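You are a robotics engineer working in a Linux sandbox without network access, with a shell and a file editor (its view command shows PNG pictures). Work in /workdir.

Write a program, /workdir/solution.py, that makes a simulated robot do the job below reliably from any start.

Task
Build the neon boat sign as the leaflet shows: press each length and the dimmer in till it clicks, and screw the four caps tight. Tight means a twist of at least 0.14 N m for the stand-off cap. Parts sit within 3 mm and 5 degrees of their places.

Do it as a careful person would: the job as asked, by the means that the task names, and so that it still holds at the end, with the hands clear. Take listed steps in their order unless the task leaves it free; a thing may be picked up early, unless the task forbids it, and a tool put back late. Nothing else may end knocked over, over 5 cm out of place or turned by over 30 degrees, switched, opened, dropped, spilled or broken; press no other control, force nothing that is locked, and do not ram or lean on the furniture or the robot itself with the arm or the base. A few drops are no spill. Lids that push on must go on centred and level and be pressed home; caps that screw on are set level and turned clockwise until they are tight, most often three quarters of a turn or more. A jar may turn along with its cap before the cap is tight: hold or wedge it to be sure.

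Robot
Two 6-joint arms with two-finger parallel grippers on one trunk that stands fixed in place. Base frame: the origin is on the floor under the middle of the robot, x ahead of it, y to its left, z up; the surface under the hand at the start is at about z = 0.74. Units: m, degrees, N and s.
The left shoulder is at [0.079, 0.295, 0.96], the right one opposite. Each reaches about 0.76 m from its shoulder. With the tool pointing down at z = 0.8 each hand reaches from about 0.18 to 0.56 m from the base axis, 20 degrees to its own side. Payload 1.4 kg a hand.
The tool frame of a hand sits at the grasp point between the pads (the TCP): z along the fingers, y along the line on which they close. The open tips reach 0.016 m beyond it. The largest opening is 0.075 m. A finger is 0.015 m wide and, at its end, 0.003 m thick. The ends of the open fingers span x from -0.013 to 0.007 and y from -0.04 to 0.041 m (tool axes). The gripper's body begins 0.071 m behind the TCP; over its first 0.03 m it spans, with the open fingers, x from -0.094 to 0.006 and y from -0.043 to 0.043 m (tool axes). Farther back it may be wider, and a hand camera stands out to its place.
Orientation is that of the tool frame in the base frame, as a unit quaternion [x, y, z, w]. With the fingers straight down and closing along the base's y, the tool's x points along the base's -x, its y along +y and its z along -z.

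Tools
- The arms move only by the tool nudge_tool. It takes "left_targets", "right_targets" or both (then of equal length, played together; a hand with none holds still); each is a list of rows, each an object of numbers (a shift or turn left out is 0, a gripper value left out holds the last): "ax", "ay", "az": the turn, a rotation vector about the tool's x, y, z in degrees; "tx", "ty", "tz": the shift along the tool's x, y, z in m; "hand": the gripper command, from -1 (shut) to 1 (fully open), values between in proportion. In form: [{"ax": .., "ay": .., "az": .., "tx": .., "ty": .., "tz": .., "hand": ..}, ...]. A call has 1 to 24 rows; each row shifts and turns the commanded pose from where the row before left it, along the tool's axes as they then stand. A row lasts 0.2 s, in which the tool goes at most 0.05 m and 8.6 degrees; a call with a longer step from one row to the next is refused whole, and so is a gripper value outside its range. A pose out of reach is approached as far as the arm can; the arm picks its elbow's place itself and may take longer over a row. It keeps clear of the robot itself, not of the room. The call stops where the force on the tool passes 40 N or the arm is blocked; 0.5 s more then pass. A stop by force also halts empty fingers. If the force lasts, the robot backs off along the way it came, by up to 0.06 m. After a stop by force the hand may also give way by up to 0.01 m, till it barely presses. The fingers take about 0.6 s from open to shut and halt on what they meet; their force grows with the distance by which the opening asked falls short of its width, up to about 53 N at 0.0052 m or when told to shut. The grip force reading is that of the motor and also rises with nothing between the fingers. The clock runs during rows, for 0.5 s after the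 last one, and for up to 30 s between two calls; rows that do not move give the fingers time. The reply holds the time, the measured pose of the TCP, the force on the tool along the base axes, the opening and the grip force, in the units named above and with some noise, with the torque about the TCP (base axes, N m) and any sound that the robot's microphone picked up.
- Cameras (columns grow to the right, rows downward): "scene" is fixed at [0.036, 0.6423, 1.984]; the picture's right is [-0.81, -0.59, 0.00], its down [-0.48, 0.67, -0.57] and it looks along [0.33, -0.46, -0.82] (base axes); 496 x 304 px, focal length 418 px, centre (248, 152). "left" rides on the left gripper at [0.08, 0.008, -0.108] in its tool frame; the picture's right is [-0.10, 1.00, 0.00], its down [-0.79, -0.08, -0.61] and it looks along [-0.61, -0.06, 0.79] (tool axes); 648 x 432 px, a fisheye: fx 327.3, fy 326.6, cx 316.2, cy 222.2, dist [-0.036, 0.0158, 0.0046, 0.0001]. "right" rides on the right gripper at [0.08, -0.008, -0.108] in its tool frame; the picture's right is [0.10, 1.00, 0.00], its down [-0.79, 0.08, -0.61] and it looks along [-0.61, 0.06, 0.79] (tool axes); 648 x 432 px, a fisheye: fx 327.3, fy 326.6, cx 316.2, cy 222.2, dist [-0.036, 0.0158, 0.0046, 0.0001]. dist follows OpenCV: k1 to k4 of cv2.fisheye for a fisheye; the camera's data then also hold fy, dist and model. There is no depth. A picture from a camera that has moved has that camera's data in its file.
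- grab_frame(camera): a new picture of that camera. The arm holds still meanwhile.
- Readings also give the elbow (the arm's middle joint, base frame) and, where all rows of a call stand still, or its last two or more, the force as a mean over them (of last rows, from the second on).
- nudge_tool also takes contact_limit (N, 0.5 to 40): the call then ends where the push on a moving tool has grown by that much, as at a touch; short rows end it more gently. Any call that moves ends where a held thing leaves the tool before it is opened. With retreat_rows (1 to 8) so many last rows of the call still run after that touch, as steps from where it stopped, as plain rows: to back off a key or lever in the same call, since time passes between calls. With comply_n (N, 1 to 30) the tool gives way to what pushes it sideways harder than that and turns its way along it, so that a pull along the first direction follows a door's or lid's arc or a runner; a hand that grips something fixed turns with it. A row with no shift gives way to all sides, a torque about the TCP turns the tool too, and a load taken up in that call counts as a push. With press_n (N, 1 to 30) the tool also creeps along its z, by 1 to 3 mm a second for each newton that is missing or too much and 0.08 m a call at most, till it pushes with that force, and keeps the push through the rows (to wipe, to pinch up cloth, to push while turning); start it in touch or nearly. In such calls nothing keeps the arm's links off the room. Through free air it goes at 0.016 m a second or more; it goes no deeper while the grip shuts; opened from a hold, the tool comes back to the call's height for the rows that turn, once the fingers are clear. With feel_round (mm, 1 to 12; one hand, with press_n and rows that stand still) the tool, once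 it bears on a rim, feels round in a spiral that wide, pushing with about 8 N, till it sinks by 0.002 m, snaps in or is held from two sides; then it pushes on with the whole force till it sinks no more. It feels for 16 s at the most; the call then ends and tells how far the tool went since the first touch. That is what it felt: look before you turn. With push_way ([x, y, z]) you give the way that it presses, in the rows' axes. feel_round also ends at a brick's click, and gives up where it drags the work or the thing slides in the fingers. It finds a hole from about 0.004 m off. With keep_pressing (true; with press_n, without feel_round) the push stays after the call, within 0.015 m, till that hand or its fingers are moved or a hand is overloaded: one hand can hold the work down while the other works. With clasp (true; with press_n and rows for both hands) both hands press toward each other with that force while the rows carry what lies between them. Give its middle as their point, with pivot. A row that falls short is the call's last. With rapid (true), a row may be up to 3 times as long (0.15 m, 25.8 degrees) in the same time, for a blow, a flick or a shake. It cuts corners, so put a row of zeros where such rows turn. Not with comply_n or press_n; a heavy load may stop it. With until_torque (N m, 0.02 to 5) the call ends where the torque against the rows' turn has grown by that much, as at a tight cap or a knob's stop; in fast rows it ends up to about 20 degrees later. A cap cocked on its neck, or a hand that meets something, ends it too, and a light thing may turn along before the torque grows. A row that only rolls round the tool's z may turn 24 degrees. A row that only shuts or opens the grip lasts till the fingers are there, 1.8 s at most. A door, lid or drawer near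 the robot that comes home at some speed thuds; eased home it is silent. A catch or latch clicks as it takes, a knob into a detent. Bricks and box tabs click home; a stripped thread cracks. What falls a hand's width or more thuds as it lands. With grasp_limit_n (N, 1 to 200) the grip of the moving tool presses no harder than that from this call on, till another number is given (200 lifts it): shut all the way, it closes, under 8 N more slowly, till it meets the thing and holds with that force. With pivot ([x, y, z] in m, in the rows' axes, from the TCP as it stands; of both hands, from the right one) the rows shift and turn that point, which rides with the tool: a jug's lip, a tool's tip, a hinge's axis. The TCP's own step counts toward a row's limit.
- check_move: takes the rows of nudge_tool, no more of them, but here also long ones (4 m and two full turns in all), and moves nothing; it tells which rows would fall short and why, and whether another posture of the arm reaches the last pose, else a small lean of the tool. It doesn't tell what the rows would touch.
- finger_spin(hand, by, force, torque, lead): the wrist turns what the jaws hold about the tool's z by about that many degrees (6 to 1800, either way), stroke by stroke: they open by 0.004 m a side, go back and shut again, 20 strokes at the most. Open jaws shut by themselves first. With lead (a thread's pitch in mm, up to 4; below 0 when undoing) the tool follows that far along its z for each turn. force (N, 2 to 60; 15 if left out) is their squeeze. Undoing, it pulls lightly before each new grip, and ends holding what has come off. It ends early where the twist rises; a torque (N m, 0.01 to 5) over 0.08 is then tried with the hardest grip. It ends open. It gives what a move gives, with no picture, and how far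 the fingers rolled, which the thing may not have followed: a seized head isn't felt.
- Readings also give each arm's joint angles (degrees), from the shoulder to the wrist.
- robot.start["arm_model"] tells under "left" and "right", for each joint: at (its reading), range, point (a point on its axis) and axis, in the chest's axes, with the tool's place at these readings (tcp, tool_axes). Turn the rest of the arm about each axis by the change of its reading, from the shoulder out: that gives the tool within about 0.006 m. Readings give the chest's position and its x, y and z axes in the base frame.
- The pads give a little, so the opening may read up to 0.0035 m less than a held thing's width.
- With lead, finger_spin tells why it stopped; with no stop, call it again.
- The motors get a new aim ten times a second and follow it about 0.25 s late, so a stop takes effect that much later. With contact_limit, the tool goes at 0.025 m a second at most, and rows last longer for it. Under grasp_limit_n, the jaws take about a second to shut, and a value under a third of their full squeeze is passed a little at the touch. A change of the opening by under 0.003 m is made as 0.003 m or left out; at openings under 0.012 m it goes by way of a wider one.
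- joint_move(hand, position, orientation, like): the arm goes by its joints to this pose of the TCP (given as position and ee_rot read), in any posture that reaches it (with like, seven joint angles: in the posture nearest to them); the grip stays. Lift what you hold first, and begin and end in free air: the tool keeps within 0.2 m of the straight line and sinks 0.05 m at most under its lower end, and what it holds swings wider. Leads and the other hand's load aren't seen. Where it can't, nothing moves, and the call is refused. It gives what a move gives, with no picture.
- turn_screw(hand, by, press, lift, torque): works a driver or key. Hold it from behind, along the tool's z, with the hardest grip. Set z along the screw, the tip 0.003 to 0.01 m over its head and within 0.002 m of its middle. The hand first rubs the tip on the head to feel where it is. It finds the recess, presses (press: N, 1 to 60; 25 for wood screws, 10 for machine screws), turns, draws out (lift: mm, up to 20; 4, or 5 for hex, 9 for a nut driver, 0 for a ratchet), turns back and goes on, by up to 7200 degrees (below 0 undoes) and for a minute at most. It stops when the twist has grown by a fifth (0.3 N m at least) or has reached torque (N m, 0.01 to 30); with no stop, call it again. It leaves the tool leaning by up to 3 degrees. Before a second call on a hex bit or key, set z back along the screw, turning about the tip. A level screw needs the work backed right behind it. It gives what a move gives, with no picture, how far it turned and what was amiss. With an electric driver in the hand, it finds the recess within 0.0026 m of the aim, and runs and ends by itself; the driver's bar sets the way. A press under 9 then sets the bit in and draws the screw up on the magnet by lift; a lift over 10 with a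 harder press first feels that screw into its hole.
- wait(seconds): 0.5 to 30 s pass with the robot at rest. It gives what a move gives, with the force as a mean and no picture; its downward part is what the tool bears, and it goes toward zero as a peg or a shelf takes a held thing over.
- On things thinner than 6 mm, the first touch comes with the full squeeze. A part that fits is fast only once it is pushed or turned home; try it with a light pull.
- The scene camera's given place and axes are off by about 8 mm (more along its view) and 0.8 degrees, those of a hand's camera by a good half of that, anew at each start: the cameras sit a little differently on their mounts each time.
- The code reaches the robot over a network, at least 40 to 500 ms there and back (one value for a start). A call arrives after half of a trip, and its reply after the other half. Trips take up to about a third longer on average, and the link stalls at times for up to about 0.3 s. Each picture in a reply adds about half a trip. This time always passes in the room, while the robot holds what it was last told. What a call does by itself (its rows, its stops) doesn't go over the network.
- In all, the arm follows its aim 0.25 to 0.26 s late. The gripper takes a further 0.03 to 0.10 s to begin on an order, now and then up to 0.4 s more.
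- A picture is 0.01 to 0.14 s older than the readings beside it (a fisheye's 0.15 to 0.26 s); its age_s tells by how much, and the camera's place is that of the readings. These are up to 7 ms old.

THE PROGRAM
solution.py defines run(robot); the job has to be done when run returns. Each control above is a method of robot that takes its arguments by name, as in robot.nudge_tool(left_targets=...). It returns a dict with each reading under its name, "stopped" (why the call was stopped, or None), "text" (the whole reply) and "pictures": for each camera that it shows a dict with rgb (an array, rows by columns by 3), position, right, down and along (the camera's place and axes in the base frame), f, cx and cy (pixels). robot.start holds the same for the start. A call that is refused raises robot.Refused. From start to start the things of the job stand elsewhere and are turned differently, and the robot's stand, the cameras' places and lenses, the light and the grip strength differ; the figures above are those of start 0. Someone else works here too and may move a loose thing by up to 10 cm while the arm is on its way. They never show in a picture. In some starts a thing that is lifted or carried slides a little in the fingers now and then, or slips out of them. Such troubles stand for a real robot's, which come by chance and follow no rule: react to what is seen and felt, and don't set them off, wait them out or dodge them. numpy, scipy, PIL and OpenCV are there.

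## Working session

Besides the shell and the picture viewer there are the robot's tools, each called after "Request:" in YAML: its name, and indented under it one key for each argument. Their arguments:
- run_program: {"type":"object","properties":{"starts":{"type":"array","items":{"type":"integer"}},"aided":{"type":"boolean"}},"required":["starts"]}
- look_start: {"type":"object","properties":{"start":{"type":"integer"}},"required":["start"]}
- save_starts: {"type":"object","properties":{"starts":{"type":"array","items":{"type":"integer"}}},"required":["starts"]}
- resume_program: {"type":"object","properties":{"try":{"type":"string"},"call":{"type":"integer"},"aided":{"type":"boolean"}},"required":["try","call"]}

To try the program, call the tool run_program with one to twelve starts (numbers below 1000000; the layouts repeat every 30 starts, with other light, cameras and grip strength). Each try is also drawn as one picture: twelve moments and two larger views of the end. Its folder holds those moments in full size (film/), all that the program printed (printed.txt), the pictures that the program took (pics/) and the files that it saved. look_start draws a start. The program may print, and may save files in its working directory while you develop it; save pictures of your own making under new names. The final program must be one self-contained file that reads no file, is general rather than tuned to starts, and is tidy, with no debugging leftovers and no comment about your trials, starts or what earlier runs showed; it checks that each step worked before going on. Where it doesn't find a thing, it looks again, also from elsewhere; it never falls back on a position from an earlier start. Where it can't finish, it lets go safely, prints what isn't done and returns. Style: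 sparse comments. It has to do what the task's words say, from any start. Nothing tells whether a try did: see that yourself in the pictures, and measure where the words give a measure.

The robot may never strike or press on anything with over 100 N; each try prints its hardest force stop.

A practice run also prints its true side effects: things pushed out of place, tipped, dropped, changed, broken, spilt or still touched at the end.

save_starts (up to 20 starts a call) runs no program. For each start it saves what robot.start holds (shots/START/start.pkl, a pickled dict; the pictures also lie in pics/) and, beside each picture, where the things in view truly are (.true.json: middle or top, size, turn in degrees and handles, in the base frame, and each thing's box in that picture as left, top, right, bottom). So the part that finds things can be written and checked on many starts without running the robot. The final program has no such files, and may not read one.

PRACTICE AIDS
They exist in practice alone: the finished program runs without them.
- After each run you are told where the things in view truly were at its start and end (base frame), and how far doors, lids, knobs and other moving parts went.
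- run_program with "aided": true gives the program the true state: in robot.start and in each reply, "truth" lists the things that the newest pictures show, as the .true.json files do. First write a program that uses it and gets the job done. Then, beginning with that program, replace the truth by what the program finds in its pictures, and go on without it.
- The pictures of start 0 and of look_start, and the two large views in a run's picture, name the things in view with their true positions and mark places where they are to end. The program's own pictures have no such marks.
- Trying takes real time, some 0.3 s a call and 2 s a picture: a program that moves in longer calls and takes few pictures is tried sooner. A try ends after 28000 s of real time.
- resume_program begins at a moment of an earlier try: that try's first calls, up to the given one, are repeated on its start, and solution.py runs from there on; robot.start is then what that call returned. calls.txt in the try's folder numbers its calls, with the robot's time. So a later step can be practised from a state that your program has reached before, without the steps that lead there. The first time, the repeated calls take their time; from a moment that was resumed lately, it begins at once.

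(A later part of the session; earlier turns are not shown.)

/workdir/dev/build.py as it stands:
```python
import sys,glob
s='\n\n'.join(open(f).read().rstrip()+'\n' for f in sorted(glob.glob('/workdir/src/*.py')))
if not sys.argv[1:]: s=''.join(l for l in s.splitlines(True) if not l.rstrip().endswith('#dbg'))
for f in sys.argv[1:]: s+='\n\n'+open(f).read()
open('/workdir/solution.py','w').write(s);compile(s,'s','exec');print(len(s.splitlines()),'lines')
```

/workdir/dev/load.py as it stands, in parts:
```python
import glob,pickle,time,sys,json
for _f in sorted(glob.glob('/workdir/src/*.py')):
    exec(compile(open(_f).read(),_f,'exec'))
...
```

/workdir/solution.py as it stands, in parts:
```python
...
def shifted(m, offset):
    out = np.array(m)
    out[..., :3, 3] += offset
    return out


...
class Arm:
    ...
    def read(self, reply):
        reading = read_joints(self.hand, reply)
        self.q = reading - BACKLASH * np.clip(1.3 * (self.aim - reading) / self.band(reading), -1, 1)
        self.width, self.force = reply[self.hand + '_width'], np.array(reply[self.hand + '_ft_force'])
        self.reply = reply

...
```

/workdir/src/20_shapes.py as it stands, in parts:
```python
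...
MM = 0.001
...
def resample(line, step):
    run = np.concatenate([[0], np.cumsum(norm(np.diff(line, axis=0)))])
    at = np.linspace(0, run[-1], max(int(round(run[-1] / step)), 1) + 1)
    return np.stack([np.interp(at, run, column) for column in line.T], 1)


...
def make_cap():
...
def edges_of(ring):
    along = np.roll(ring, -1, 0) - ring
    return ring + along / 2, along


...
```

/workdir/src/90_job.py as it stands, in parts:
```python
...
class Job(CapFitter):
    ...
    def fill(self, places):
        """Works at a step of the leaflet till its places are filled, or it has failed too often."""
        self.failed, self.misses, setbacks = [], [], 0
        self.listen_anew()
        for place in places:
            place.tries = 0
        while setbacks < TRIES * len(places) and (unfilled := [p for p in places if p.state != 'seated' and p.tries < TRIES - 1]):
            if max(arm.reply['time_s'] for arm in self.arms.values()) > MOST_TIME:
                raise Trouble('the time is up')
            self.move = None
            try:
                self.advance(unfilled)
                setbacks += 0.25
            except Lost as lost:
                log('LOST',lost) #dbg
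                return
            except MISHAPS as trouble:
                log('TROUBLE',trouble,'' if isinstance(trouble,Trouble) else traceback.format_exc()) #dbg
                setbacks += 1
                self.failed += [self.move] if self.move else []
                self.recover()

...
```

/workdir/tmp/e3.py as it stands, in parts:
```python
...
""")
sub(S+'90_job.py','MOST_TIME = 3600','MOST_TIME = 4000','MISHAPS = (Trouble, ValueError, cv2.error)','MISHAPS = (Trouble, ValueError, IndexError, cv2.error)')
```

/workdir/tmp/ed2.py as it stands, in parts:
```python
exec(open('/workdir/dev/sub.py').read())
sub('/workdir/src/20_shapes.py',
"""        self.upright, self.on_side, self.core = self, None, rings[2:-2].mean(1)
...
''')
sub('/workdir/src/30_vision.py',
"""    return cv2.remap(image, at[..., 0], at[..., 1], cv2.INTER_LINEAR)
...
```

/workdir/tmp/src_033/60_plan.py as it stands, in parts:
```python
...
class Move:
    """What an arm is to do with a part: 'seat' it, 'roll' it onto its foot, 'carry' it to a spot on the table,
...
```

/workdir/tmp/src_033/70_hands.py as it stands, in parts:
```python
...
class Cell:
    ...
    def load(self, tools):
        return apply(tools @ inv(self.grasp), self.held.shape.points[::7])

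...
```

```bash
cd /workdir; for s in 32 33 48 57; do grep -E "^CAP |stroke " runs/032_start$s/log.txt | grep -E "^CAP|True" | sed -E 's/ board.*//; s/ open.*//' | cut -c1-110; done; python3 - <<'E'
import pickle
shots,calls=pickle.load(open('/workdir/runs/032_start32/calls.pkl','rb'))
n=0
for c in calls:
    if c[3].get('stopped') and 'torque' in c[3]['stopped']:
        n+=1
        if n<4: print(c[0],[l for l in c[3]['text'].splitlines() if 'stop' in l or 'moment' in l or 'torque' in l])
E
```

```text
CAP right [0.16 0.12] stroke 142.5 tilt 0
  stroke 101 True sum 996 pic 191 h -1.1 (1.00) w 23.5 M [-0.19, 0.14, -0.33]
  stroke 14 True sum 1097 pic 192 h -1.3 (1.00) w 23.5 M [0.02, -0.04, -0.16]
CAP right [ 0.16 -0.12] stroke 142.5 tilt 0
  stroke 81 True sum 994 pic 210 h -1.3 (0.98) w 24.0 M [-0.16, 0.07, -0.27]
  stroke 13 True sum 1075 pic 211 h -1.9 (1.00) w 23.5 M [-0.16, -0.04, -0.31]
CAP left [-0.16  0.12] stroke 142.5 tilt 33
  stroke 103 True sum 992 pic 227 h -0.9 (0.77) w 23.5 M [0.08, -0.04, -0.28]
  stroke 3 True sum 1096 pic 228 h -1.3 (0.75) w 24.0 M [0.0, -0.07, -0.26]
CAP left [-0.16 -0.12] stroke 142.5 tilt 0
  stroke 89 True sum 995 pic 244 h -0.9 (1.00) w 24.0 M [-0.12, -0.01, -0.15]
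  stroke 4 True sum 1084 pic 245 h -1.0 (1.00) w 24.0 M [-0.09, 0.03, -0.36]
CAP right [0.16 0.12] stroke 142.5 tilt 12
  stroke 41 True sum 851 pic 178 h 0.5 (0.98) w 24.0 M [-0.07, -0.21, -0.14]
  stroke 70 True sum 1033 pic 180 h -0.0 (0.98) w 23.6 M [-0.02, -0.11, -0.21]
  stroke 8 True sum 1103 pic 181 h -0.1 (0.98) w 23.6 M [-0.07, -0.11, -0.36]
CAP right [ 0.16 -0.12] stroke 142.5 tilt 0
  stroke 90 True sum 994 pic 195 h -0.0 (1.00) w 24.0 M [-0.07, -0.02, -0.12]
  stroke 4 True sum 1084 pic 196 h -0.0 (1.00) w 24.0 M [-0.1, -0.05, -0.36]
CAP right [-0.16  0.12] stroke 142.5 tilt 41
  stroke 126 True sum 283 pic 207 h 1.2 (0.79) w 23.6 M [0.05, 0.13, -0.25]
  stroke 3 True sum 692 pic 210 h 0.1 (0.81) w 24.1 M [0.09, 0.07, -0.16]
  stroke 106 True sum 979 pic 213 h -0.6 (0.79) w 23.5 M [0.09, 0.01, -0.18]
  stroke 3 True sum 1085 pic 214 h -0.9 (0.81) w 24.1 M [0.1, -0.07, -0.29]
CAP left [-0.16 -0.12] stroke 142.5 tilt 0
  stroke 87 True sum 0 pic 223 h 2.1 (1.00) w 24.1 M [-0.04, -0.01, -0.13]
  stroke 12 True sum 1081 pic 231 h -0.9 (0.96) w 24.1 M [-0.18, -0.01, -0.31]
  stroke 4 True sum 1093 pic 232 h -0.8 (1.00) w 23.6 M [-0.17, -0.04, -0.3]
CAP right [0.16 0.12] stroke 142.5 tilt 0
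  stroke 85 True sum 995 pic 188 h -1.0 (1.00) w 23.6 M [0.03, -0.04, -0.21]
  stroke 12 True sum 1080 pic 189 h -1.2 (1.00) w 23.9 M [-0.05, -0.17, -0.28]
CAP right [ 0.16 -0.12] stroke 142.5 tilt 0
  stroke 83 True sum 996 pic 203 h -1.5 (1.00) w 23.9 M [-0.08, -0.01, -0.34]
  stroke 9 True sum 1079 pic 204 h -1.7 (1.00) w 23.6 M [0.0, -0.15, -0.36]
CAP left [-0.16  0.12] stroke 142.5 tilt 0
CAP left [-0.16  0.12] stroke 142.5 tilt 12
  stroke 87 True sum 994 pic 223 h -1.0 (0.98) w 23.6 M [-0.05, -0.06, -0.29]
  stroke 6 True sum 1081 pic 224 h -1.2 (0.88) w 23.6 M [-0.09, -0.06, -0.31]
CAP left [-0.16 -0.12] stroke 142.5 tilt 0
  stroke 102 True sum 996 pic 244 h -1.0 (1.00) w 23.6 M [-0.14, 0.08, -0.17]
  stroke 10 True sum 1097 pic 245 h -1.0 (1.00) w 23.6 M [-0.14, -0.15, -0.18]
CAP right [0.16 0.12] stroke 142.5 tilt 24
  stroke 123 True sum 993 pic 228 h -0.1 (0.98) w 23.8 M [-0.01, -0.08, -0.37]
  stroke 3 True sum 1116 pic 229 h -0.3 (1.00) w 23.6 M [0.04, -0.2, -0.24]
CAP right [ 0.16 -0.12] stroke 142.5 tilt 0
  stroke 87 True sum 997 pic 243 h -0.7 (1.00) w 23.9 M [-0.07, 0.07, -0.14]
  stroke 4 True sum 1083 pic 244 h -1.0 (1.00) w 24.1 M [-0.06, -0.13, -0.32]
CAP left [-0.16  0.12] stroke 112.5 tilt 33
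  stroke 70 True sum 1007 pic 262 h -0.8 (0.56) w 23.8 M [-0.01, 0.02, -0.12]
  stroke 12 True sum 1077 pic 263 h -1.0 (0.58) w 23.6 M [0.0, -0.08, -0.23]
CAP left [-0.16 -0.12] stroke 142.5 tilt 0
  stroke 84 True sum 995 pic 277 h -0.7 (1.00) w 23.8 M [-0.03, 0.06, -0.07]
  stroke 4 True sum 1079 pic 278 h -1.0 (1.00) w 24.1 M [-0.15, -0.07, -0.28]
678 ['left_moment: [-0.01, 0.01, -0.01]', 'right_moment: [-0.19, 0.14, -0.33]', 'stops so far: 1', 'stopped in row 18 (right hand): the torque grew by the amount asked; the commanded pose is now the measured one']
685 ['left_moment: [0.02, 0.0, 0.01]', 'right_moment: [0.02, -0.04, -0.16]', 'stops so far: 1', 'stopped in row 4 (right hand): the torque grew by the amount asked; the commanded pose is now the measured one']
776 ['left_moment: [0.02, -0.02, -0.02]', 'right_moment: [-0.16, 0.07, -0.27]', 'stops so far: 1', 'stopped in row 13 (right hand): the torque grew by the amount asked; the commanded pose is now the measured one']
```

```bash
cd /workdir; cat > tmp/e4.py <<'E'
from dev.sub import sub
S='/workdir/src/'
sub(S+'90_job.py',"""                setbacks += 1
""","""                print('Setback:', trouble)
                setbacks += 1
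""")
E
PYTHONPATH=/workdir python3 tmp/e4.py; python3 dev/build.py; awk 'length>135{print NR": "$0}' solution.py; grep -nE "\.number|\.swell|robot\.time|robot\.count" solution.py; python3 - <<'E'
import symtable,builtins
s=open('/workdir/solution.py').read();top=symtable.symtable(s,'s','exec')
g={x.get_name() for x in top.get_symbols() if x.is_assigned() or x.is_imported() or x.is_namespace()}|set(dir(builtins))
def walk(t):
    for x in t.get_symbols():
        if x.is_referenced() and x.is_global() and x.get_name() not in g: print('undefined',t.get_name(),x.get_name())
    for c in t.get_children(): walk(c)
walk(top)
E
cat dev/load.py; sed -n 1,12p dev/plantest.py | cut -c1-200; tail -22 dev/mock.py | cut -c1-220; grep -n "#" solution.py | grep -v "# ------" | cut -c1-170
```

```text
2595 lines
304:         'dimmer': edges_of(resample(np.array([(25, 13, 15), (-25, 13, 15), (-25, -13, 15), (25, -13, 15), (25, 13, 15)]) * MM, 0.002)[:-1])}
822:     return good.mean() > (0.87 if shape.name == 'cap' else 0.7) and all(good[end == e].sum() >= 0.55 * (end == e).sum() for e in (1, 2))
1601:         hands = shifted(hands, np.c_[beyond, 0 * beyond, 0 * beyond + 0.002] - points[np.arange(len(points)), points[..., 2].argmin(1)])
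1647:             moves.append(Move('flip', cost[best] + 2.5, arm, self.thing, grasps.tools[best], grasps.squared[best], grasps.opening[best]))
import glob,pickle,time,sys,json
for _f in sorted(glob.glob('/workdir/src/*.py')):
    exec(compile(open(_f).read(),_f,'exec'))
np.set_printoptions(precision=3,suppress=True,linewidth=200)
def draw(picture,frame,shape,im,col=(255,0,255),sc=1):
    pts,_,_=outline_in(picture,frame,shape)
    for u in picture.pixels(frame,pts): cv2.circle(im,tuple(int(round(c*16)) for c in (u+.5)*sc-.5),12,col,-1,cv2.LINE_AA,4)
exec(open('/workdir/dev/load.py').read());exec(open('/workdir/dev/truth.py').read())
import os
class R: pass
def setup(s,seed=0):
    r=R();r.start=pickle.load(open(f'/workdir/shots/{s}/start.pkl','rb'))
    arms={h:Arm(r,h,[]) for h in SIDE};cal=Calibration(arms);th=things(s);b=[t for t in th if 'board' in t['name']][0]
    cal.board=flat_pose(*b['centre'][:2],BOARD_Z,b['yaw']);bench=Bench(cal);rng=np.random.default_rng(s+seed)
    sh={p.shape.name:p.shape for p in bench.places}
    for t in th:
        n=t['name'].replace('neon ','')
        if n not in sh: continue
        k=sh[n];yaw=t['yaw']+(90 if n in('mast','dimmer') else 0)
        if camera not in s.rays:
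            d=(grid(np.arange(432),np.arange(648))[:,::-1]-P.centre)/P.focal;r=norm(d);a=np.linspace(0,1.5,500);a=np.interp(r,a*np.polyval([*P.dist[::-1],1],a*a),a)
            s.rays[camera]=np.float32(np.c_[d*(np.sin(a)/np.maximum(r,1e-9))[:,None],np.cos(a)]).reshape(432,648,3)
        M=inv(s.board)@P.camera;R=s.rays[camera]@np.float32(M[:3,:3].T);k=M[2,3]/np.maximum(-R[...,2],1e-3);at=(M[:2,3]+R[...,:2]*k[...,None]+BOARD_HALF)*4000
        im=cv2.remap(s.tex,*np.float32(at).transpose(2,0,1),cv2.INTER_LINEAR,borderValue=tuple(TABLE_RGB));im=cv2.resize(im,None,fx=2,fy=2)
        def fill(px,c):
            if abs(px).max()<1e4: cv2.fillConvexPoly(im,cv2.convexHull(np.int32((px*2+.5)*16)),c,8,4)
        for t in sorted(s.things,key=lambda t:t.pose[2,3]):
            if apply(inv(P.camera),t.pose[:3,3])[2]>.02:
                r=P.pixels(t.pose,t.shape.rings)
                for pair in zip(r,r[1:]): fill(np.concatenate(pair),(115,118,116) if t.shape.name=='cap' else RGB[t.shape.colour])
                if t.shape.name=='cap': fill(r[-1],RGB['steel'])
        for c,side in zip(FINGER_CORNERS,(SIDE[camera],-SIDE[camera])):
            c=finger(np.r_[c,[(-.05,.01,-.06)]],side,s.w[camera])
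            for idx in ([0,1,2,5,4],[2,3,6,5]): fill(P.pixels(P.tool,c[idx]),(25,25,28))
        shot['rgb']=cv2.resize(im,None,fx=.5,fy=.5,interpolation=cv2.INTER_AREA);s.t+=.4;s.n=getattr(s,'n',0)+1
        if os.environ.get('PICS'): cv2.imwrite('mock%03d.png'%(s.n-1),shot['rgb'][...,::-1])
        r=s.reply();r['pictures']={camera:shot};return r
if __name__=='__main__':
    os.makedirs('/workdir/tmp/m'+sys.argv[1],exist_ok=True);os.chdir('/workdir/tmp/m'+sys.argv[1]);m=Mock(int(sys.argv[1]),float(sys.argv[2]) if sys.argv[2:] else 0)
    import types;sol=types.ModuleType('sol');sys.modules['sol']=sol;exec(compile(open('/workdir/solution.py').read(),'/workdir/solution.py','exec'),sol.__dict__)
    t0=_t.time();sol.run(m);print('t %.0f cpu %.0f fixed %d MB %d'%(m.t,_t.time()-t0,len(m.fixed),__import__('resource').getrusage(0).ru_maxrss/1000))
106:HAND_BALLS = np.array([(0.063, 0, -0.115, 0.039), (-0.03, 0, -0.057, 0.08)])  # centre and radius
231:        self.length = 0 if line[:, 1].any() else np.ptp(line[:, 0])  # of a straight part
362:COLOURS = {  # hue from, to; saturation from, to; least brightness
389:    if colour == 'steel':  # it takes on the light and the colours around it
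391:    if colour == 'lit':  # the lighter, the more, which sets a top off from the sides
527:    if shape.name in TOPS and not is_raised(frame):  # its sides take on the table's colour, so only its top stands out
835:# Joint offsets (degrees), then shift and turn of the arm's root and of its flange.
839:SAG = np.array([0, 0.045, 0.022, 0.254, 0.607, 0])  # degrees per N m
841:STIFFNESS = np.radians([80, 80, 80, 10, 10, 10])  # N m per degree
842:BIAS = np.array([0, -0.22, 0.05, -0.2, 0.04, 0])  # the middle of a joint's friction, degrees
843:JITTER = np.array([0.06, 0.14, 0.22, 0.13, 0.08, 0.1])  # how exactly a joint stops after a run
844:STICK = np.array([0.12, 0.17, 0.5, 0.15, 0.16, 0.1])  # and after a small step
846:ACROSS = 72  # how far an arm may swing in front of the trunk
848:STEADY_LEAD, BRIEF_LEAD = np.repeat((10, 25), 3), np.repeat((19, 27), 3)  # how far a joint's aim may be ahead of it in a push, degrees
849:UNHURRIED = (5, 7)  # degrees a row, for the shoulder and the elbow
1335:ROLLS, SKEWS = (0, -7, 7, -13, 13, -20, 20), (0, -16, 16, -30, 30, -40, 40, -49, 49, -57, 57)  # for parts that lie awkwardly
1337:GAP = 0.0045  # between an open finger and the part
1339:SHORT = 0.045  # lengths up to this may be seated by their ends
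1340:EASY_ROLL = 3.2  # the cost up to which a length is rolled where it lies
1342:RAKING = 6  # what a rake costs at least
1343:SPREAD = np.linspace(0.013, 0.063, 6)  # openings by which one finger draws a length from its side onto its foot
1384:        bite = shape.height - tip - across * slant  # of the upper finger
1391:        end_on = (by_ends.any() and not askew) * ((pitch - 20).clip(0) / 12) ** 2  # the camera then sees little of it
1610:                propped = -clearances(self.relief, arm, starts, 0, np.isfinite(cost)).clip(None, 0)  # on the part, short of the table
1626:            cramped = (0.27 - norm(tools[:, :2, 3] - arm_root(arm.hand)[:2])).clip(0)  # there the shoulder presses askew
1698:GAZE = unit(np.array([0, -0.2, 1]))  # toward the free part of a hand's picture
1700:HIDDEN = 12  # the cost of a view in which the board hides a part
1865:RAKE_DEPTH = 0.022  # aimed so far below the table, the soft arm bears on it with a few newtons
1994:            if apply(inv(lies) @ arm.tool, fingers(arm.width))[:, 2].min() > 0.007:  # the fingertip is still on top
2036:        deep = move.kind != 'seat' and not raised and angle_between(move.hold[:3, 2], -UP) > 30  # heights are less sure then
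2120:PRESSES = (23, 32, 38)  # N
2121:ENTRY = 0.007  # how far over its seat a part meets the clips' lead-ins
2122:ON_TOP = 0.008  # and how far over it the part rests on the clips
2146:        if just_seen and picture.camera[2, 3] < BOARD_Z + 0.06:  # from so low it shows little
2222:            if place.shape.name == 'wave' and arm.width < 0.009 and len(places) > 1:  # it fills the grip only over its own place
2232:            if attempt == 0:  # heights and distances along the line of sight err together
2279:CAP_LIFT = 0.02  # takes the fingers over the cap and its neighbours
2280:CAP_GRIP = 34  # so light that the fingers slip before a thread suffers
2281:TIGHT = 0.17  # N m
2283:CAUGHT_TURN, LEAST_TURN, USUAL_TURN, MOST_TURN = 400, 900, 1040, 1700  # degrees; the last three are what it takes to get a cap tight
2285:                       (-1.7, -1.2), (0.7, 1.2), (-1.7, 1.2), (0.7, -1.2)]) * MM  # along and across the line of sight
2287:SWING = np.linspace(48, -38, 9)  # pitches through which the hand swings back around a cap
2309:        shadows = apply(tools[:, -1], BODY_POINTS) * (1, 1, 0) + TABLE_Z * UP  # leaning back, the hand all but lies on the table
2348:            farther = np.clip((STUD.height - off[2]) / ray[2], -0.006, 0.006)  # it rests on the stud's tip, which tells its distance
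2432:TRIES = 9  # setbacks allowed for each part
2433:MOST_TIME = 4000  # s
2505:            self.failed.append(move)  # if it takes another, that had better be a different one
```

```bash
cd /workdir; ls; wc -l solution.py; awk 'length>135 {print FILENAME": "FNR": "length": "$0}' solution.py
```

```text
__pycache__
dev
pics
runs
shots
solution.py
src
start0
tmp
2595 solution.py
solution.py: 304: 140:         'dimmer': edges_of(resample(np.array([(25, 13, 15), (-25, 13, 15), (-25, -13, 15), (25, -13, 15), (25, 13, 15)]) * MM, 0.002)[:-1])}
solution.py: 822: 136:     return good.mean() > (0.87 if shape.name == 'cap' else 0.7) and all(good[end == e].sum() >= 0.55 * (end == e).sum() for e in (1, 2))
solution.py: 1601: 136:         hands = shifted(hands, np.c_[beyond, 0 * beyond, 0 * beyond + 0.002] - points[np.arange(len(points)), points[..., 2].argmin(1)])
solution.py: 1647: 137:             moves.append(Move('flip', cost[best] + 2.5, arm, self.thing, grasps.tools[best], grasps.squared[best], grasps.opening[best]))
```

```bash
cd /workdir; sed -n 295,306p solution.py; echo ----; sed -n 812,824p solution.py; echo ----; sed -n 1590,1606p solution.py; echo ----; sed -n 1635,1650p solution.py; cat dev/build.py; cat dev/sub.py
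```

```text
def edges_of(ring):
    along = np.roll(ring, -1, 0) - ring
    return ring + along / 2, along


STUD = make_stud()
TREAD = turn(0, np.linspace(78, -78, 16)) @ (0.006, 0, 0.012) + 0.012 * UP
TOPS = {'cap': edges_of(make_cap().rings[-1]),
        'standing cap': edges_of(resample(np.r_[TREAD, TREAD * (-1, -1, 1), TREAD[:1]], 0.002)[:-1]),
        'dimmer': edges_of(resample(np.array([(25, 13, 15), (-25, 13, 15), (-25, -13, 15), (25, -13, 15), (25, 13, 15)]) * MM, 0.002)[:-1])}


----
            return Thing(shape, fit.pose, norm(fit.pose[:3, 3] - picture.camera[:3, 3]))
    return None


def is_whole(picture, shape, frame):
    """Whether the part's outline shows all round; on the open table, at both its ends too."""
    _, _, offset, _, found, _, _ = shape_edges(picture, frame, shape, 3)
    good, end = found & (abs(offset) < 1.5), outline_in(picture, frame, shape)[2]
    if is_raised(frame):
        return good.mean() > 0.6
    return good.mean() > (0.87 if shape.name == 'cap' else 0.7) and all(good[end == e].sum() >= 0.55 * (end == e).sum() for e in (1, 2))


----
    def rake(self, later=0):
        """For a part near the end of an arm's reach: the shut fingers reach over it and draw it in."""
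        lies, shape, moves = self.thing.pose, self.thing.shape, []
        arm = min(self.arms, key=lambda arm: norm(homeward(arm, lies)))
        home, sites = homeward(arm, lies), shape.line[len(shape.line) // 2 % 3::3]
        if norm(home) < 0.6 or is_raised(lies):
            return None
        site, beyond, pitch, spin = grid(range(len(sites)), shape.width / 2 + np.array([4, 8, 12, 17, 23]) * MM,
                                         (24, 35, 44, 51, 57), (0, -45, 45, -70, 70, -90, 90)).T
        sites, hands = sites[site.astype(int)], pose(turn(1, -pitch) @ DOWN @ turn(2, spin))
        points = apply(hands, fingers(0))
        hands = shifted(hands, np.c_[beyond, 0 * beyond, 0 * beyond + 0.002] - points[np.arange(len(points)), points[..., 2].argmin(1)])
        for heading in (0, -18, 18, -36, 36):
            outward = turn(2, np.degrees(np.arctan2(-home[1], -home[0])) + heading)
            length = next((d for d in (0.07, 0.055, 0.04, 0.025) if self.has_room(lies, -outward[:, 0], d + 0.022)), 0)
            if length:
                starts, way = pose(outward, apply(lies, sites)) @ hands, -length * outward[:, 0]
----
        return roll and roll.cost < EASY_ROLL - 1

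    def picks(self):
        grasps = grasps_for(self.thing.shape, True)
        return [rate(self.relief, arm, self.thing.pose @ grasps.tools, grasps.opening) + grasps.cost
                + repeats(self.failed, arm, grasps.tools) for arm in self.arms]

    def flip(self):
        grasps, moves = grasps_for(self.thing.shape, True), []
        for arm, cost in zip(self.arms, self.picks):
            best = cost.argmin()
            moves.append(Move('flip', cost[best] + 2.5, arm, self.thing, grasps.tools[best], grasps.squared[best], grasps.opening[best]))
        return cheapest(moves)

    def carry(self, last):
import sys,glob
s='\n\n'.join(open(f).read().rstrip()+'\n' for f in sorted(glob.glob('/workdir/src/*.py')))
if not sys.argv[1:]: s=''.join(l for l in s.splitlines(True) if not l.rstrip().endswith('#dbg'))
for f in sys.argv[1:]: s+='\n\n'+open(f).read()
open('/workdir/solution.py','w').write(s);compile(s,'s','exec');print(len(s.splitlines()),'lines')
def sub(f,*pairs):
    s=open(f).read()
    for a,b in zip(pairs[::2],pairs[1::2]):
        assert s.count(a)==1,(f,a,s.count(a));s=s.replace(a,b)
    open(f,'w').write(s)
```

```bash
cd /workdir; cp -r src tmp/src_034; cat > tmp/wrap.py <<'EOF'
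from dev.sub import sub
sub('/workdir/src/20_shapes.py',
"""TOPS = {'cap': edges_of(make_cap().rings[-1]),""",
"""LID = np.array([(25, 13, 15), (-25, 13, 15), (-25, -13, 15), (25, -13, 15), (25, 13, 15)]) * MM
TOPS = {'cap': edges_of(make_cap().rings[-1]),""",
"""        'dimmer': edges_of(resample(np.array([(25, 13, 15), (-25, 13, 15), (-25, -13, 15), (25, -13, 15), (25, 13, 15)]) * MM, 0.002)[:-1])}""",
"""        'dimmer': edges_of(resample(LID, 0.002)[:-1])}""")
sub('/workdir/src/30_vision.py',
"""    return good.mean() > (0.87 if shape.name == 'cap' else 0.7) and all(good[end == e].sum() >= 0.55 * (end == e).sum() for e in (1, 2))""",
"""    ends_show = all(good[end == e].sum() >= 0.55 * (end == e).sum() for e in (1, 2))
    return good.mean() > (0.87 if shape.name == 'cap' else 0.7) and ends_show""")
sub('/workdir/src/60_plan.py',
"""        hands = shifted(hands, np.c_[beyond, 0 * beyond, 0 * beyond + 0.002] - points[np.arange(len(points)), points[..., 2].argmin(1)])""",
"""        lowest = points[np.arange(len(points)), points[..., 2].argmin(1)]
        hands = shifted(hands, np.c_[beyond, 0 * beyond, 0 * beyond + 0.002] - lowest)""",
"""            moves.append(Move('flip', cost[best] + 2.5, arm, self.thing, grasps.tools[best], grasps.squared[best], grasps.opening[best]))""",
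"""            moves.append(Move('flip', cost[best] + 2.5, arm, self.thing, grasps.tools[best], grasps.squared[best],
                              grasps.opening[best]))""")
EOF
grep -n "\bLID\b" src/*.py; sed -n 1606,1616p solution.py; PYTHONPATH=/workdir python3 tmp/wrap.py && python3 dev/build.py && grep -n "\bLID\b\|\blowest\b" solution.py; (time OMP_NUM_THREADS=1 timeout 500 python3 dev/mock.py 5) 2>&1 | tail -30
```

```text
                starts, way = pose(outward, apply(lies, sites)) @ hands, -length * outward[:, 0]
                cost = (strain(arm, starts) + strain(arm, shifted(starts, way))) / 2 + repeats(self.failed, arm, inv(lies) @ starts)
                for part in (0, 0.35, 0.7, 1):
                    cost[clearances(self.emptied, arm, shifted(starts, part * way), 0, np.isfinite(cost)) < 0] = np.inf
                propped = -clearances(self.relief, arm, starts, 0, np.isfinite(cost)).clip(None, 0)  # on the part, short of the table
                cost += (np.where(propped < shape.height - 0.002, (propped / 0.005) ** 2, np.inf) + ((pitch - 30) / 20) ** 2
                         + (spin / 120) ** 2 + beyond / 0.02 + (norm(sites - shape.centre) / 0.03) ** 2
                         + (heading / 30) ** 2 + (0.07 - length) / 0.02 + RAKING + later)
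                start = starts[cost.argmin()]
                moves.append(Move('rake', cost.min(), arm, self.thing, inv(lies) @ start, spot=inv(lies) @ shifted(start, way)))
        return cheapest(moves)
2599 lines
302:LID = np.array([(25, 13, 15), (-25, 13, 15), (-25, -13, 15), (25, -13, 15), (25, 13, 15)]) * MM
305:        'dimmer': edges_of(resample(LID, 0.002)[:-1])}
1603:        lowest = points[np.arange(len(points)), points[..., 2].argmin(1)]
1604:        hands = shifted(hands, np.c_[beyond, 0 * beyond, 0 * beyond + 0.002] - lowest)
2167:        lowest = apply(arm.raised(entry, 0.01) @ inv(self.grasp), self.held.shape.points)[:, 2].min()
2168:        return arm.raised(entry, 0.01 + seat[2, 3] - SEAT_HEIGHT + CLIP_HEIGHT + 0.005 - lowest)
Setback: the long gleam rests on another side than expected
Setback: the long gleam rests on another side than expected
Setback: the long gleam does not lie where it was seen
Setback: the short gleam does not lie where it was seen
Setback: the short gleam rests on another side than expected
Setback: the fingers have missed the short gleam
Setback: the short gleam does not click
Setback: the short gleam does not click
Setback: the short gleam does not click
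Setback: the gull does not click
Setback: the dimmer does not lie where it was seen
Setback: the dimmer does not lie where it was seen
Setback: the dimmer does not lie where it was seen
Setback: the dimmer does not go into its place
Setback: the dimmer does not go into its place
Setback: the dimmer cannot be seated from this grip
Setback: the dimmer does not go into its place
Setback: the dimmer does not lie where it was seen
Setback: the dimmer does not lie where it was seen
Setback: the dimmer does not lie where it was seen
Setback: the dimmer does not lie where it was seen
Setback: the dimmer does not lie where it was seen
Setback: the dimmer does not lie where it was seen
Setback: the dimmer does not lie where it was seen
Not done: dimmer, cap, cap
t 3958 cpu 324 fixed 14 MB 275

real	5m25.141s
user	5m31.830s
sys	0m5.907s
```

```bash
cd /workdir; wc -l dev/mock.py; cat dev/mock.py
```

```text
119 dev/mock.py
# crude stand-in for the robot: play-operator joints, flat-shaded pictures, height-only contact.  usage: mock.py START [troubles]
import os,sys,time as _t
exec(open('/workdir/dev/plantest.py').read().split("if __name__")[0])
RGB=dict(red=(200,40,40),orange=(240,140,30),yellow=(235,220,60),green=(40,200,60),blue=(30,110,230),purple=(140,60,200),pink=(240,130,190),white=(230,230,230),grey=(130,130,132),steel=(150,150,152))
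class Mock:
    class Refused(Exception): pass
    def __init__(s,start,trouble=0):
        s.start=pickle.load(open(f'/workdir/shots/{start%40}/start.pkl','rb'));s.t=0;s.rng=np.random.default_rng(start);s.trouble=trouble
        b,_=setup(start%40);s.board=b.board;s.things=b.things;s.places=b.places
        s.q={h:read_joints(h,s.start) for h in SIDE};s.aim={h:v.copy() for h,v in s.q.items()};s.w={h:.075 for h in SIDE};s.F={h:np.zeros(3) for h in SIDE}
        s.err={h:ERROR_MEAN+ERROR_SPREAD*s.rng.normal(size=18)*.6 for h in SIDE};s.held={};s.text='';s.fixed=[];s.rays={};s.stopped=None;s.turned={}
        s.tex=np.full((1080,1440,3),45,np.uint8)
        for p in s.places[:14]: cv2.polylines(s.tex,[np.int32((apply(p.seat,p.shape.line)[:,:2]+BOARD_HALF)*4000*16)],False,(150,150,150),11,cv2.LINE_AA,4)
    def tool(s,h,q=None):
        q=s.q[h] if q is None else q;return true_tool(h,s.err[h],q+sag(h,q))
    def reply(s):
        r=dict(time_s=s.t,stopped=s.stopped,text=s.text,pictures={});s.text='';s.stopped=None
        for h,q in s.q.items():
            q=q+BACKLASH*np.clip(s.aim[h]-q,-1,1);side=SIDE[h];r[h+'_joint angles']=[-side*q[0],q[1],0,q[2]+90,q[3],side*q[4]+90,-side*q[5]]
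            r[h+'_position']=forward(h,q)[:3,3];r[h+'_width']=s.w[h];r[h+'_ft_force']=s.F[h];r[h+'_moment']=[0,0,0];r[h+'_grip_force']=0
        return r
    def seat_of(s,t,frame):
        for p in s.places:
            if p.shape is t.shape:
                for a in p.shape.turns if t.shape.name!='cap' else [yaw_of(inv(s.board@p.seat)@frame)]:
                    f=s.board@p.seat@pose(turn(2,a))
                    if norm((apply(frame,t.shape.line)-apply(f,t.shape.line))[:,:2]).max()<.0028: return f
    def floor(s,pts): return np.where((abs(apply(inv(s.board),pts)[:,:2])-BOARD_HALF).max(1)<0,BOARD_Z,TABLE_Z)
    def gap(s,h,q):
        T=s.tool(h,q);pts=apply(T,fingers(s.w[h])[::3]);g=(pts[:,2]-s.floor(pts)).min();s.on=None
        for t in s.things:
            if t is s.held.get(h,[0])[0]:
                f=T@s.held[h][1];pts=apply(f,t.shape.points[::3]);fl=s.floor(pts);seat=s.seat_of(t,f)
                if fl.max()>.75 and seat is not None: e=apply(f,t.shape.line)[:,2].mean()-BOARD_Z-.003
                else: e=(pts[:,2]-fl-.0085*(fl>.75)).min()
                if e<g: g=e;s.on=(t,seat)
            elif h not in s.held and t.pose[2,3]>.76:
                tip=apply(T,(0,s.w[h]/2+.001,.016))
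                if norm((apply(t.pose,t.shape.line)-tip)[:,:2]).min()<.004: g=tip[2]-t.pose[2,3]-.015;s.on=(t,s.seat_of(t,t.pose))
        return g
    def go(s,h,aim):
        assert np.isfinite(aim).all(),'row out of reach'
        lag=(aim+s.aim[h])/2;s.aim[h]=aim;b=np.array([.5,.1+.15*abs(weight_torque(h,s.q[h])[1]),1.15,1.15,1.1,.85])+s.rng.normal(size=6)*.05;q=np.clip(s.q[h],lag-BIAS-b,lag-BIAS+b);s.F[h]=np.zeros(3)
        if not getattr(s,'free',0) and s.tool(h,q)[2,3]<.9 and s.gap(h,q)<-1e-5 and s.gap(h,q)<s.gap(h,s.q[h]):
            J=jacobian(h,s.q[h])[:3];tau=(s.q[h]-q)*STIFFNESS;s.F[h]=np.linalg.lstsq(J.T,tau,rcond=None)[0];F=s.F[h];lo,hi=s.q[h],q
            for _ in range(6):
                mid=(lo+hi)/2
                if s.gap(h,mid)<0: hi=mid
                else: lo=mid
            q=lo;s.gap(h,hi)
            if s.on and s.on[1] is not None and F[2]>20 and s.on[0] not in s.fixed and s.on[0].shape.name!='cap': s.fixed.append(s.on[0]);s.text+='heard: snap'
        s.q[h]=q
        if h in s.held:
            t=s.held[h][0];t.pose=s.tool(h)@s.held[h][1]
            if t.pose[2,3]>.8 and s.rng.random()<.004*s.trouble: print('  [slips out]',t.shape.name,s.t);s.drop(h);s.w[h]=0
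            elif t.pose[2,3]>.8 and s.rng.random()<.01*s.trouble: print('  [slides]',t.shape.name,s.t);s.held[h]=(t,twist(np.array([.003,0,.002,0,.1,0])*s.rng.normal(size=6))@s.held[h][1])
    def drop(s,h):
        t=s.held.pop(h)[0];seat=s.seat_of(t,t.pose)
        if seat is not None and t.pose[2,3]<BOARD_Z+.011: t.pose=seat;return
        f=t.pose@(np.eye(4) if t.shape is t.shape.upright else pose(turn(0,90),(0,.0075,.006)));up=t.shape.upright;z=s.floor(f[None,:3,3])[0];z+=.0085*(z>.75)
        if f[2,2]>.75 or not up.on_side: t.shape=up;t.pose=flat_pose(*f[:2,3],z,yaw_of(f))
        else: t.shape=up.on_side;t.pose=flat_pose(*apply(f,(0,0,.0075))[:2],z,yaw_of(f)+180*(f[2,1]<0))
    def hand(s,h,v):
        w=.0375*(v+1)
        if h in s.held:
            if w>s.held[h][0].shape.width: s.drop(h);s.w[h]=w
            return
        T=s.tool(h)
        for t in s.things:
            if s.w[h]<.015<w and t.shape is not t.shape.upright:
                tips=apply(inv(t.pose)@T,[(0,y,.016) for y in(-.0065,.0065)]);tip=tips[tips[:,1].argmax()]
                if abs(tip[0])<t.shape.line[-1,0]+.005 and -.003<tip[1]<.009 and tip[2]<.014: t.shape=t.shape.upright;t.pose=t.pose@pose(None,(0,.0135,0))
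            p=apply(inv(T)@t.pose,t.shape.line+.007*UP);near=(abs(p[:,0])<.012)&(abs(p[:,1])<s.w[h]/2-t.shape.width/2+.002)&(p[:,2]<.0225)&(p[:,2]>-.005)
            if w<t.shape.width and near.any() and t not in s.fixed:
                s.held[h]=(t,shifted(inv(T)@t.pose,(0,-p[near,1].mean(),0)));s.w[h]=t.shape.width-.0003;return
        s.w[h]=w
    def nudge_tool(s,**k):
        for h in SIDE:
            rows=k.get(h+'_targets',[]);assert len(rows)<=24
            for r in rows:
                x=np.r_[[r.get(a,0) for a in('tx','ty','tz')],np.radians([r.get(a,0) for a in('ax','ay','az')])];assert np.isfinite(x).all() and norm(x[:3])<.05
                if 'hand' in r: s.hand(h,r['hand'])
                s.free='until_torque' in k or any(v[0].shape.name=='cap' and id(v[0]) in s.turned for v in s.held.values())
                s.go(h,inverse(h,forward(h,s.aim[h])@twist(x)));s.t+=.2
                if 'until_torque' in k and h in s.held:
                    i=id(s.held[h][0]);s.turned[i]=s.turned.get(i,0)+np.degrees(norm(x[3:]))
                    if s.turned[i]>970: s.stopped='the torque grew by the amount asked';s.aim[h]=s.q[h].copy();break
            if rows: s.go(h,s.aim[h])
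            for t in s.things:
                if s.trouble and t.pose[2,3]<.745 and not s.held and norm(t.pose[:3,3]-s.tool(h)[:3,3])<.12 and s.rng.random()<.02*s.trouble:
                    f=shifted(t.pose,np.r_[s.rng.uniform(-.07,.07,2),0]);L=apply(f,t.shape.line)
                    if s.floor(apply(f,t.shape.points*(1.3,2,1))).max()<.75 and all(o is t or norm(apply(o.pose,o.shape.line)[:,None]-L).min()>.03 for o in s.things): t.pose=f;print('  [moved]',t.shape.name,s.t)
        s.t+=.8;return s.reply()
    def joint_move(s,hand,position,orientation,like=None):
        s.aim[hand]=inverse(hand,pose(Rotation.from_quat(orientation).as_matrix(),position));s.go(hand,s.aim[hand]);s.t+=2;return s.reply()
    def grab_frame(s,camera):
        shot=dict(s.start['pictures'][camera]);P=Picture(shot,np.ones(3),MOUNT[camera],0);P.place(s.tool(camera))
        if camera not in s.rays:
            d=(grid(np.arange(432),np.arange(648))[:,::-1]-P.centre)/P.focal;r=norm(d);a=np.linspace(0,1.5,500);a=np.interp(r,a*np.polyval([*P.dist[::-1],1],a*a),a)
            s.rays[camera]=np.float32(np.c_[d*(np.sin(a)/np.maximum(r,1e-9))[:,None],np.cos(a)]).reshape(432,648,3)
        M=inv(s.board)@P.camera;R=s.rays[camera]@np.float32(M[:3,:3].T);k=M[2,3]/np.maximum(-R[...,2],1e-3);at=(M[:2,3]+R[...,:2]*k[...,None]+BOARD_HALF)*4000
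        im=cv2.remap(s.tex,*np.float32(at).transpose(2,0,1),cv2.INTER_LINEAR,borderValue=tuple(TABLE_RGB));im=cv2.resize(im,None,fx=2,fy=2)
        def fill(px,c):
            if abs(px).max()<1e4: cv2.fillConvexPoly(im,cv2.convexHull(np.int32((px*2+.5)*16)),c,8,4)
        for t in sorted(s.things,key=lambda t:t.pose[2,3]):
            if apply(inv(P.camera),t.pose[:3,3])[2]>.02:
                r=P.pixels(t.pose,t.shape.rings)
                for pair in zip(r,r[1:]): fill(np.concatenate(pair),(115,118,116) if t.shape.name=='cap' else RGB[t.shape.colour])
                if t.shape.name=='cap': fill(r[-1],RGB['steel'])
        for c,side in zip(FINGER_CORNERS,(SIDE[camera],-SIDE[camera])):
            c=finger(np.r_[c,[(-.05,.01,-.06)]],side,s.w[camera])
            for idx in ([0,1,2,5,4],[2,3,6,5]): fill(P.pixels(P.tool,c[idx]),(25,25,28))
        shot['rgb']=cv2.resize(im,None,fx=.5,fy=.5,interpolation=cv2.INTER_AREA);s.t+=.4;s.n=getattr(s,'n',0)+1
        if os.environ.get('PICS'): cv2.imwrite('mock%03d.png'%(s.n-1),shot['rgb'][...,::-1])
        r=s.reply();r['pictures']={camera:shot};return r
if __name__=='__main__':
    os.makedirs('/workdir/tmp/m'+sys.argv[1],exist_ok=True);os.chdir('/workdir/tmp/m'+sys.argv[1]);m=Mock(int(sys.argv[1]),float(sys.argv[2]) if sys.argv[2:] else 0)
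    import types;sol=types.ModuleType('sol');sys.modules['sol']=sol;exec(compile(open('/workdir/solution.py').read(),'/workdir/solution.py','exec'),sol.__dict__)
    t0=_t.time();sol.run(m);print('t %.0f cpu %.0f fixed %d MB %d'%(m.t,_t.time()-t0,len(m.fixed),__import__('resource').getrusage(0).ru_maxrss/1000))
```

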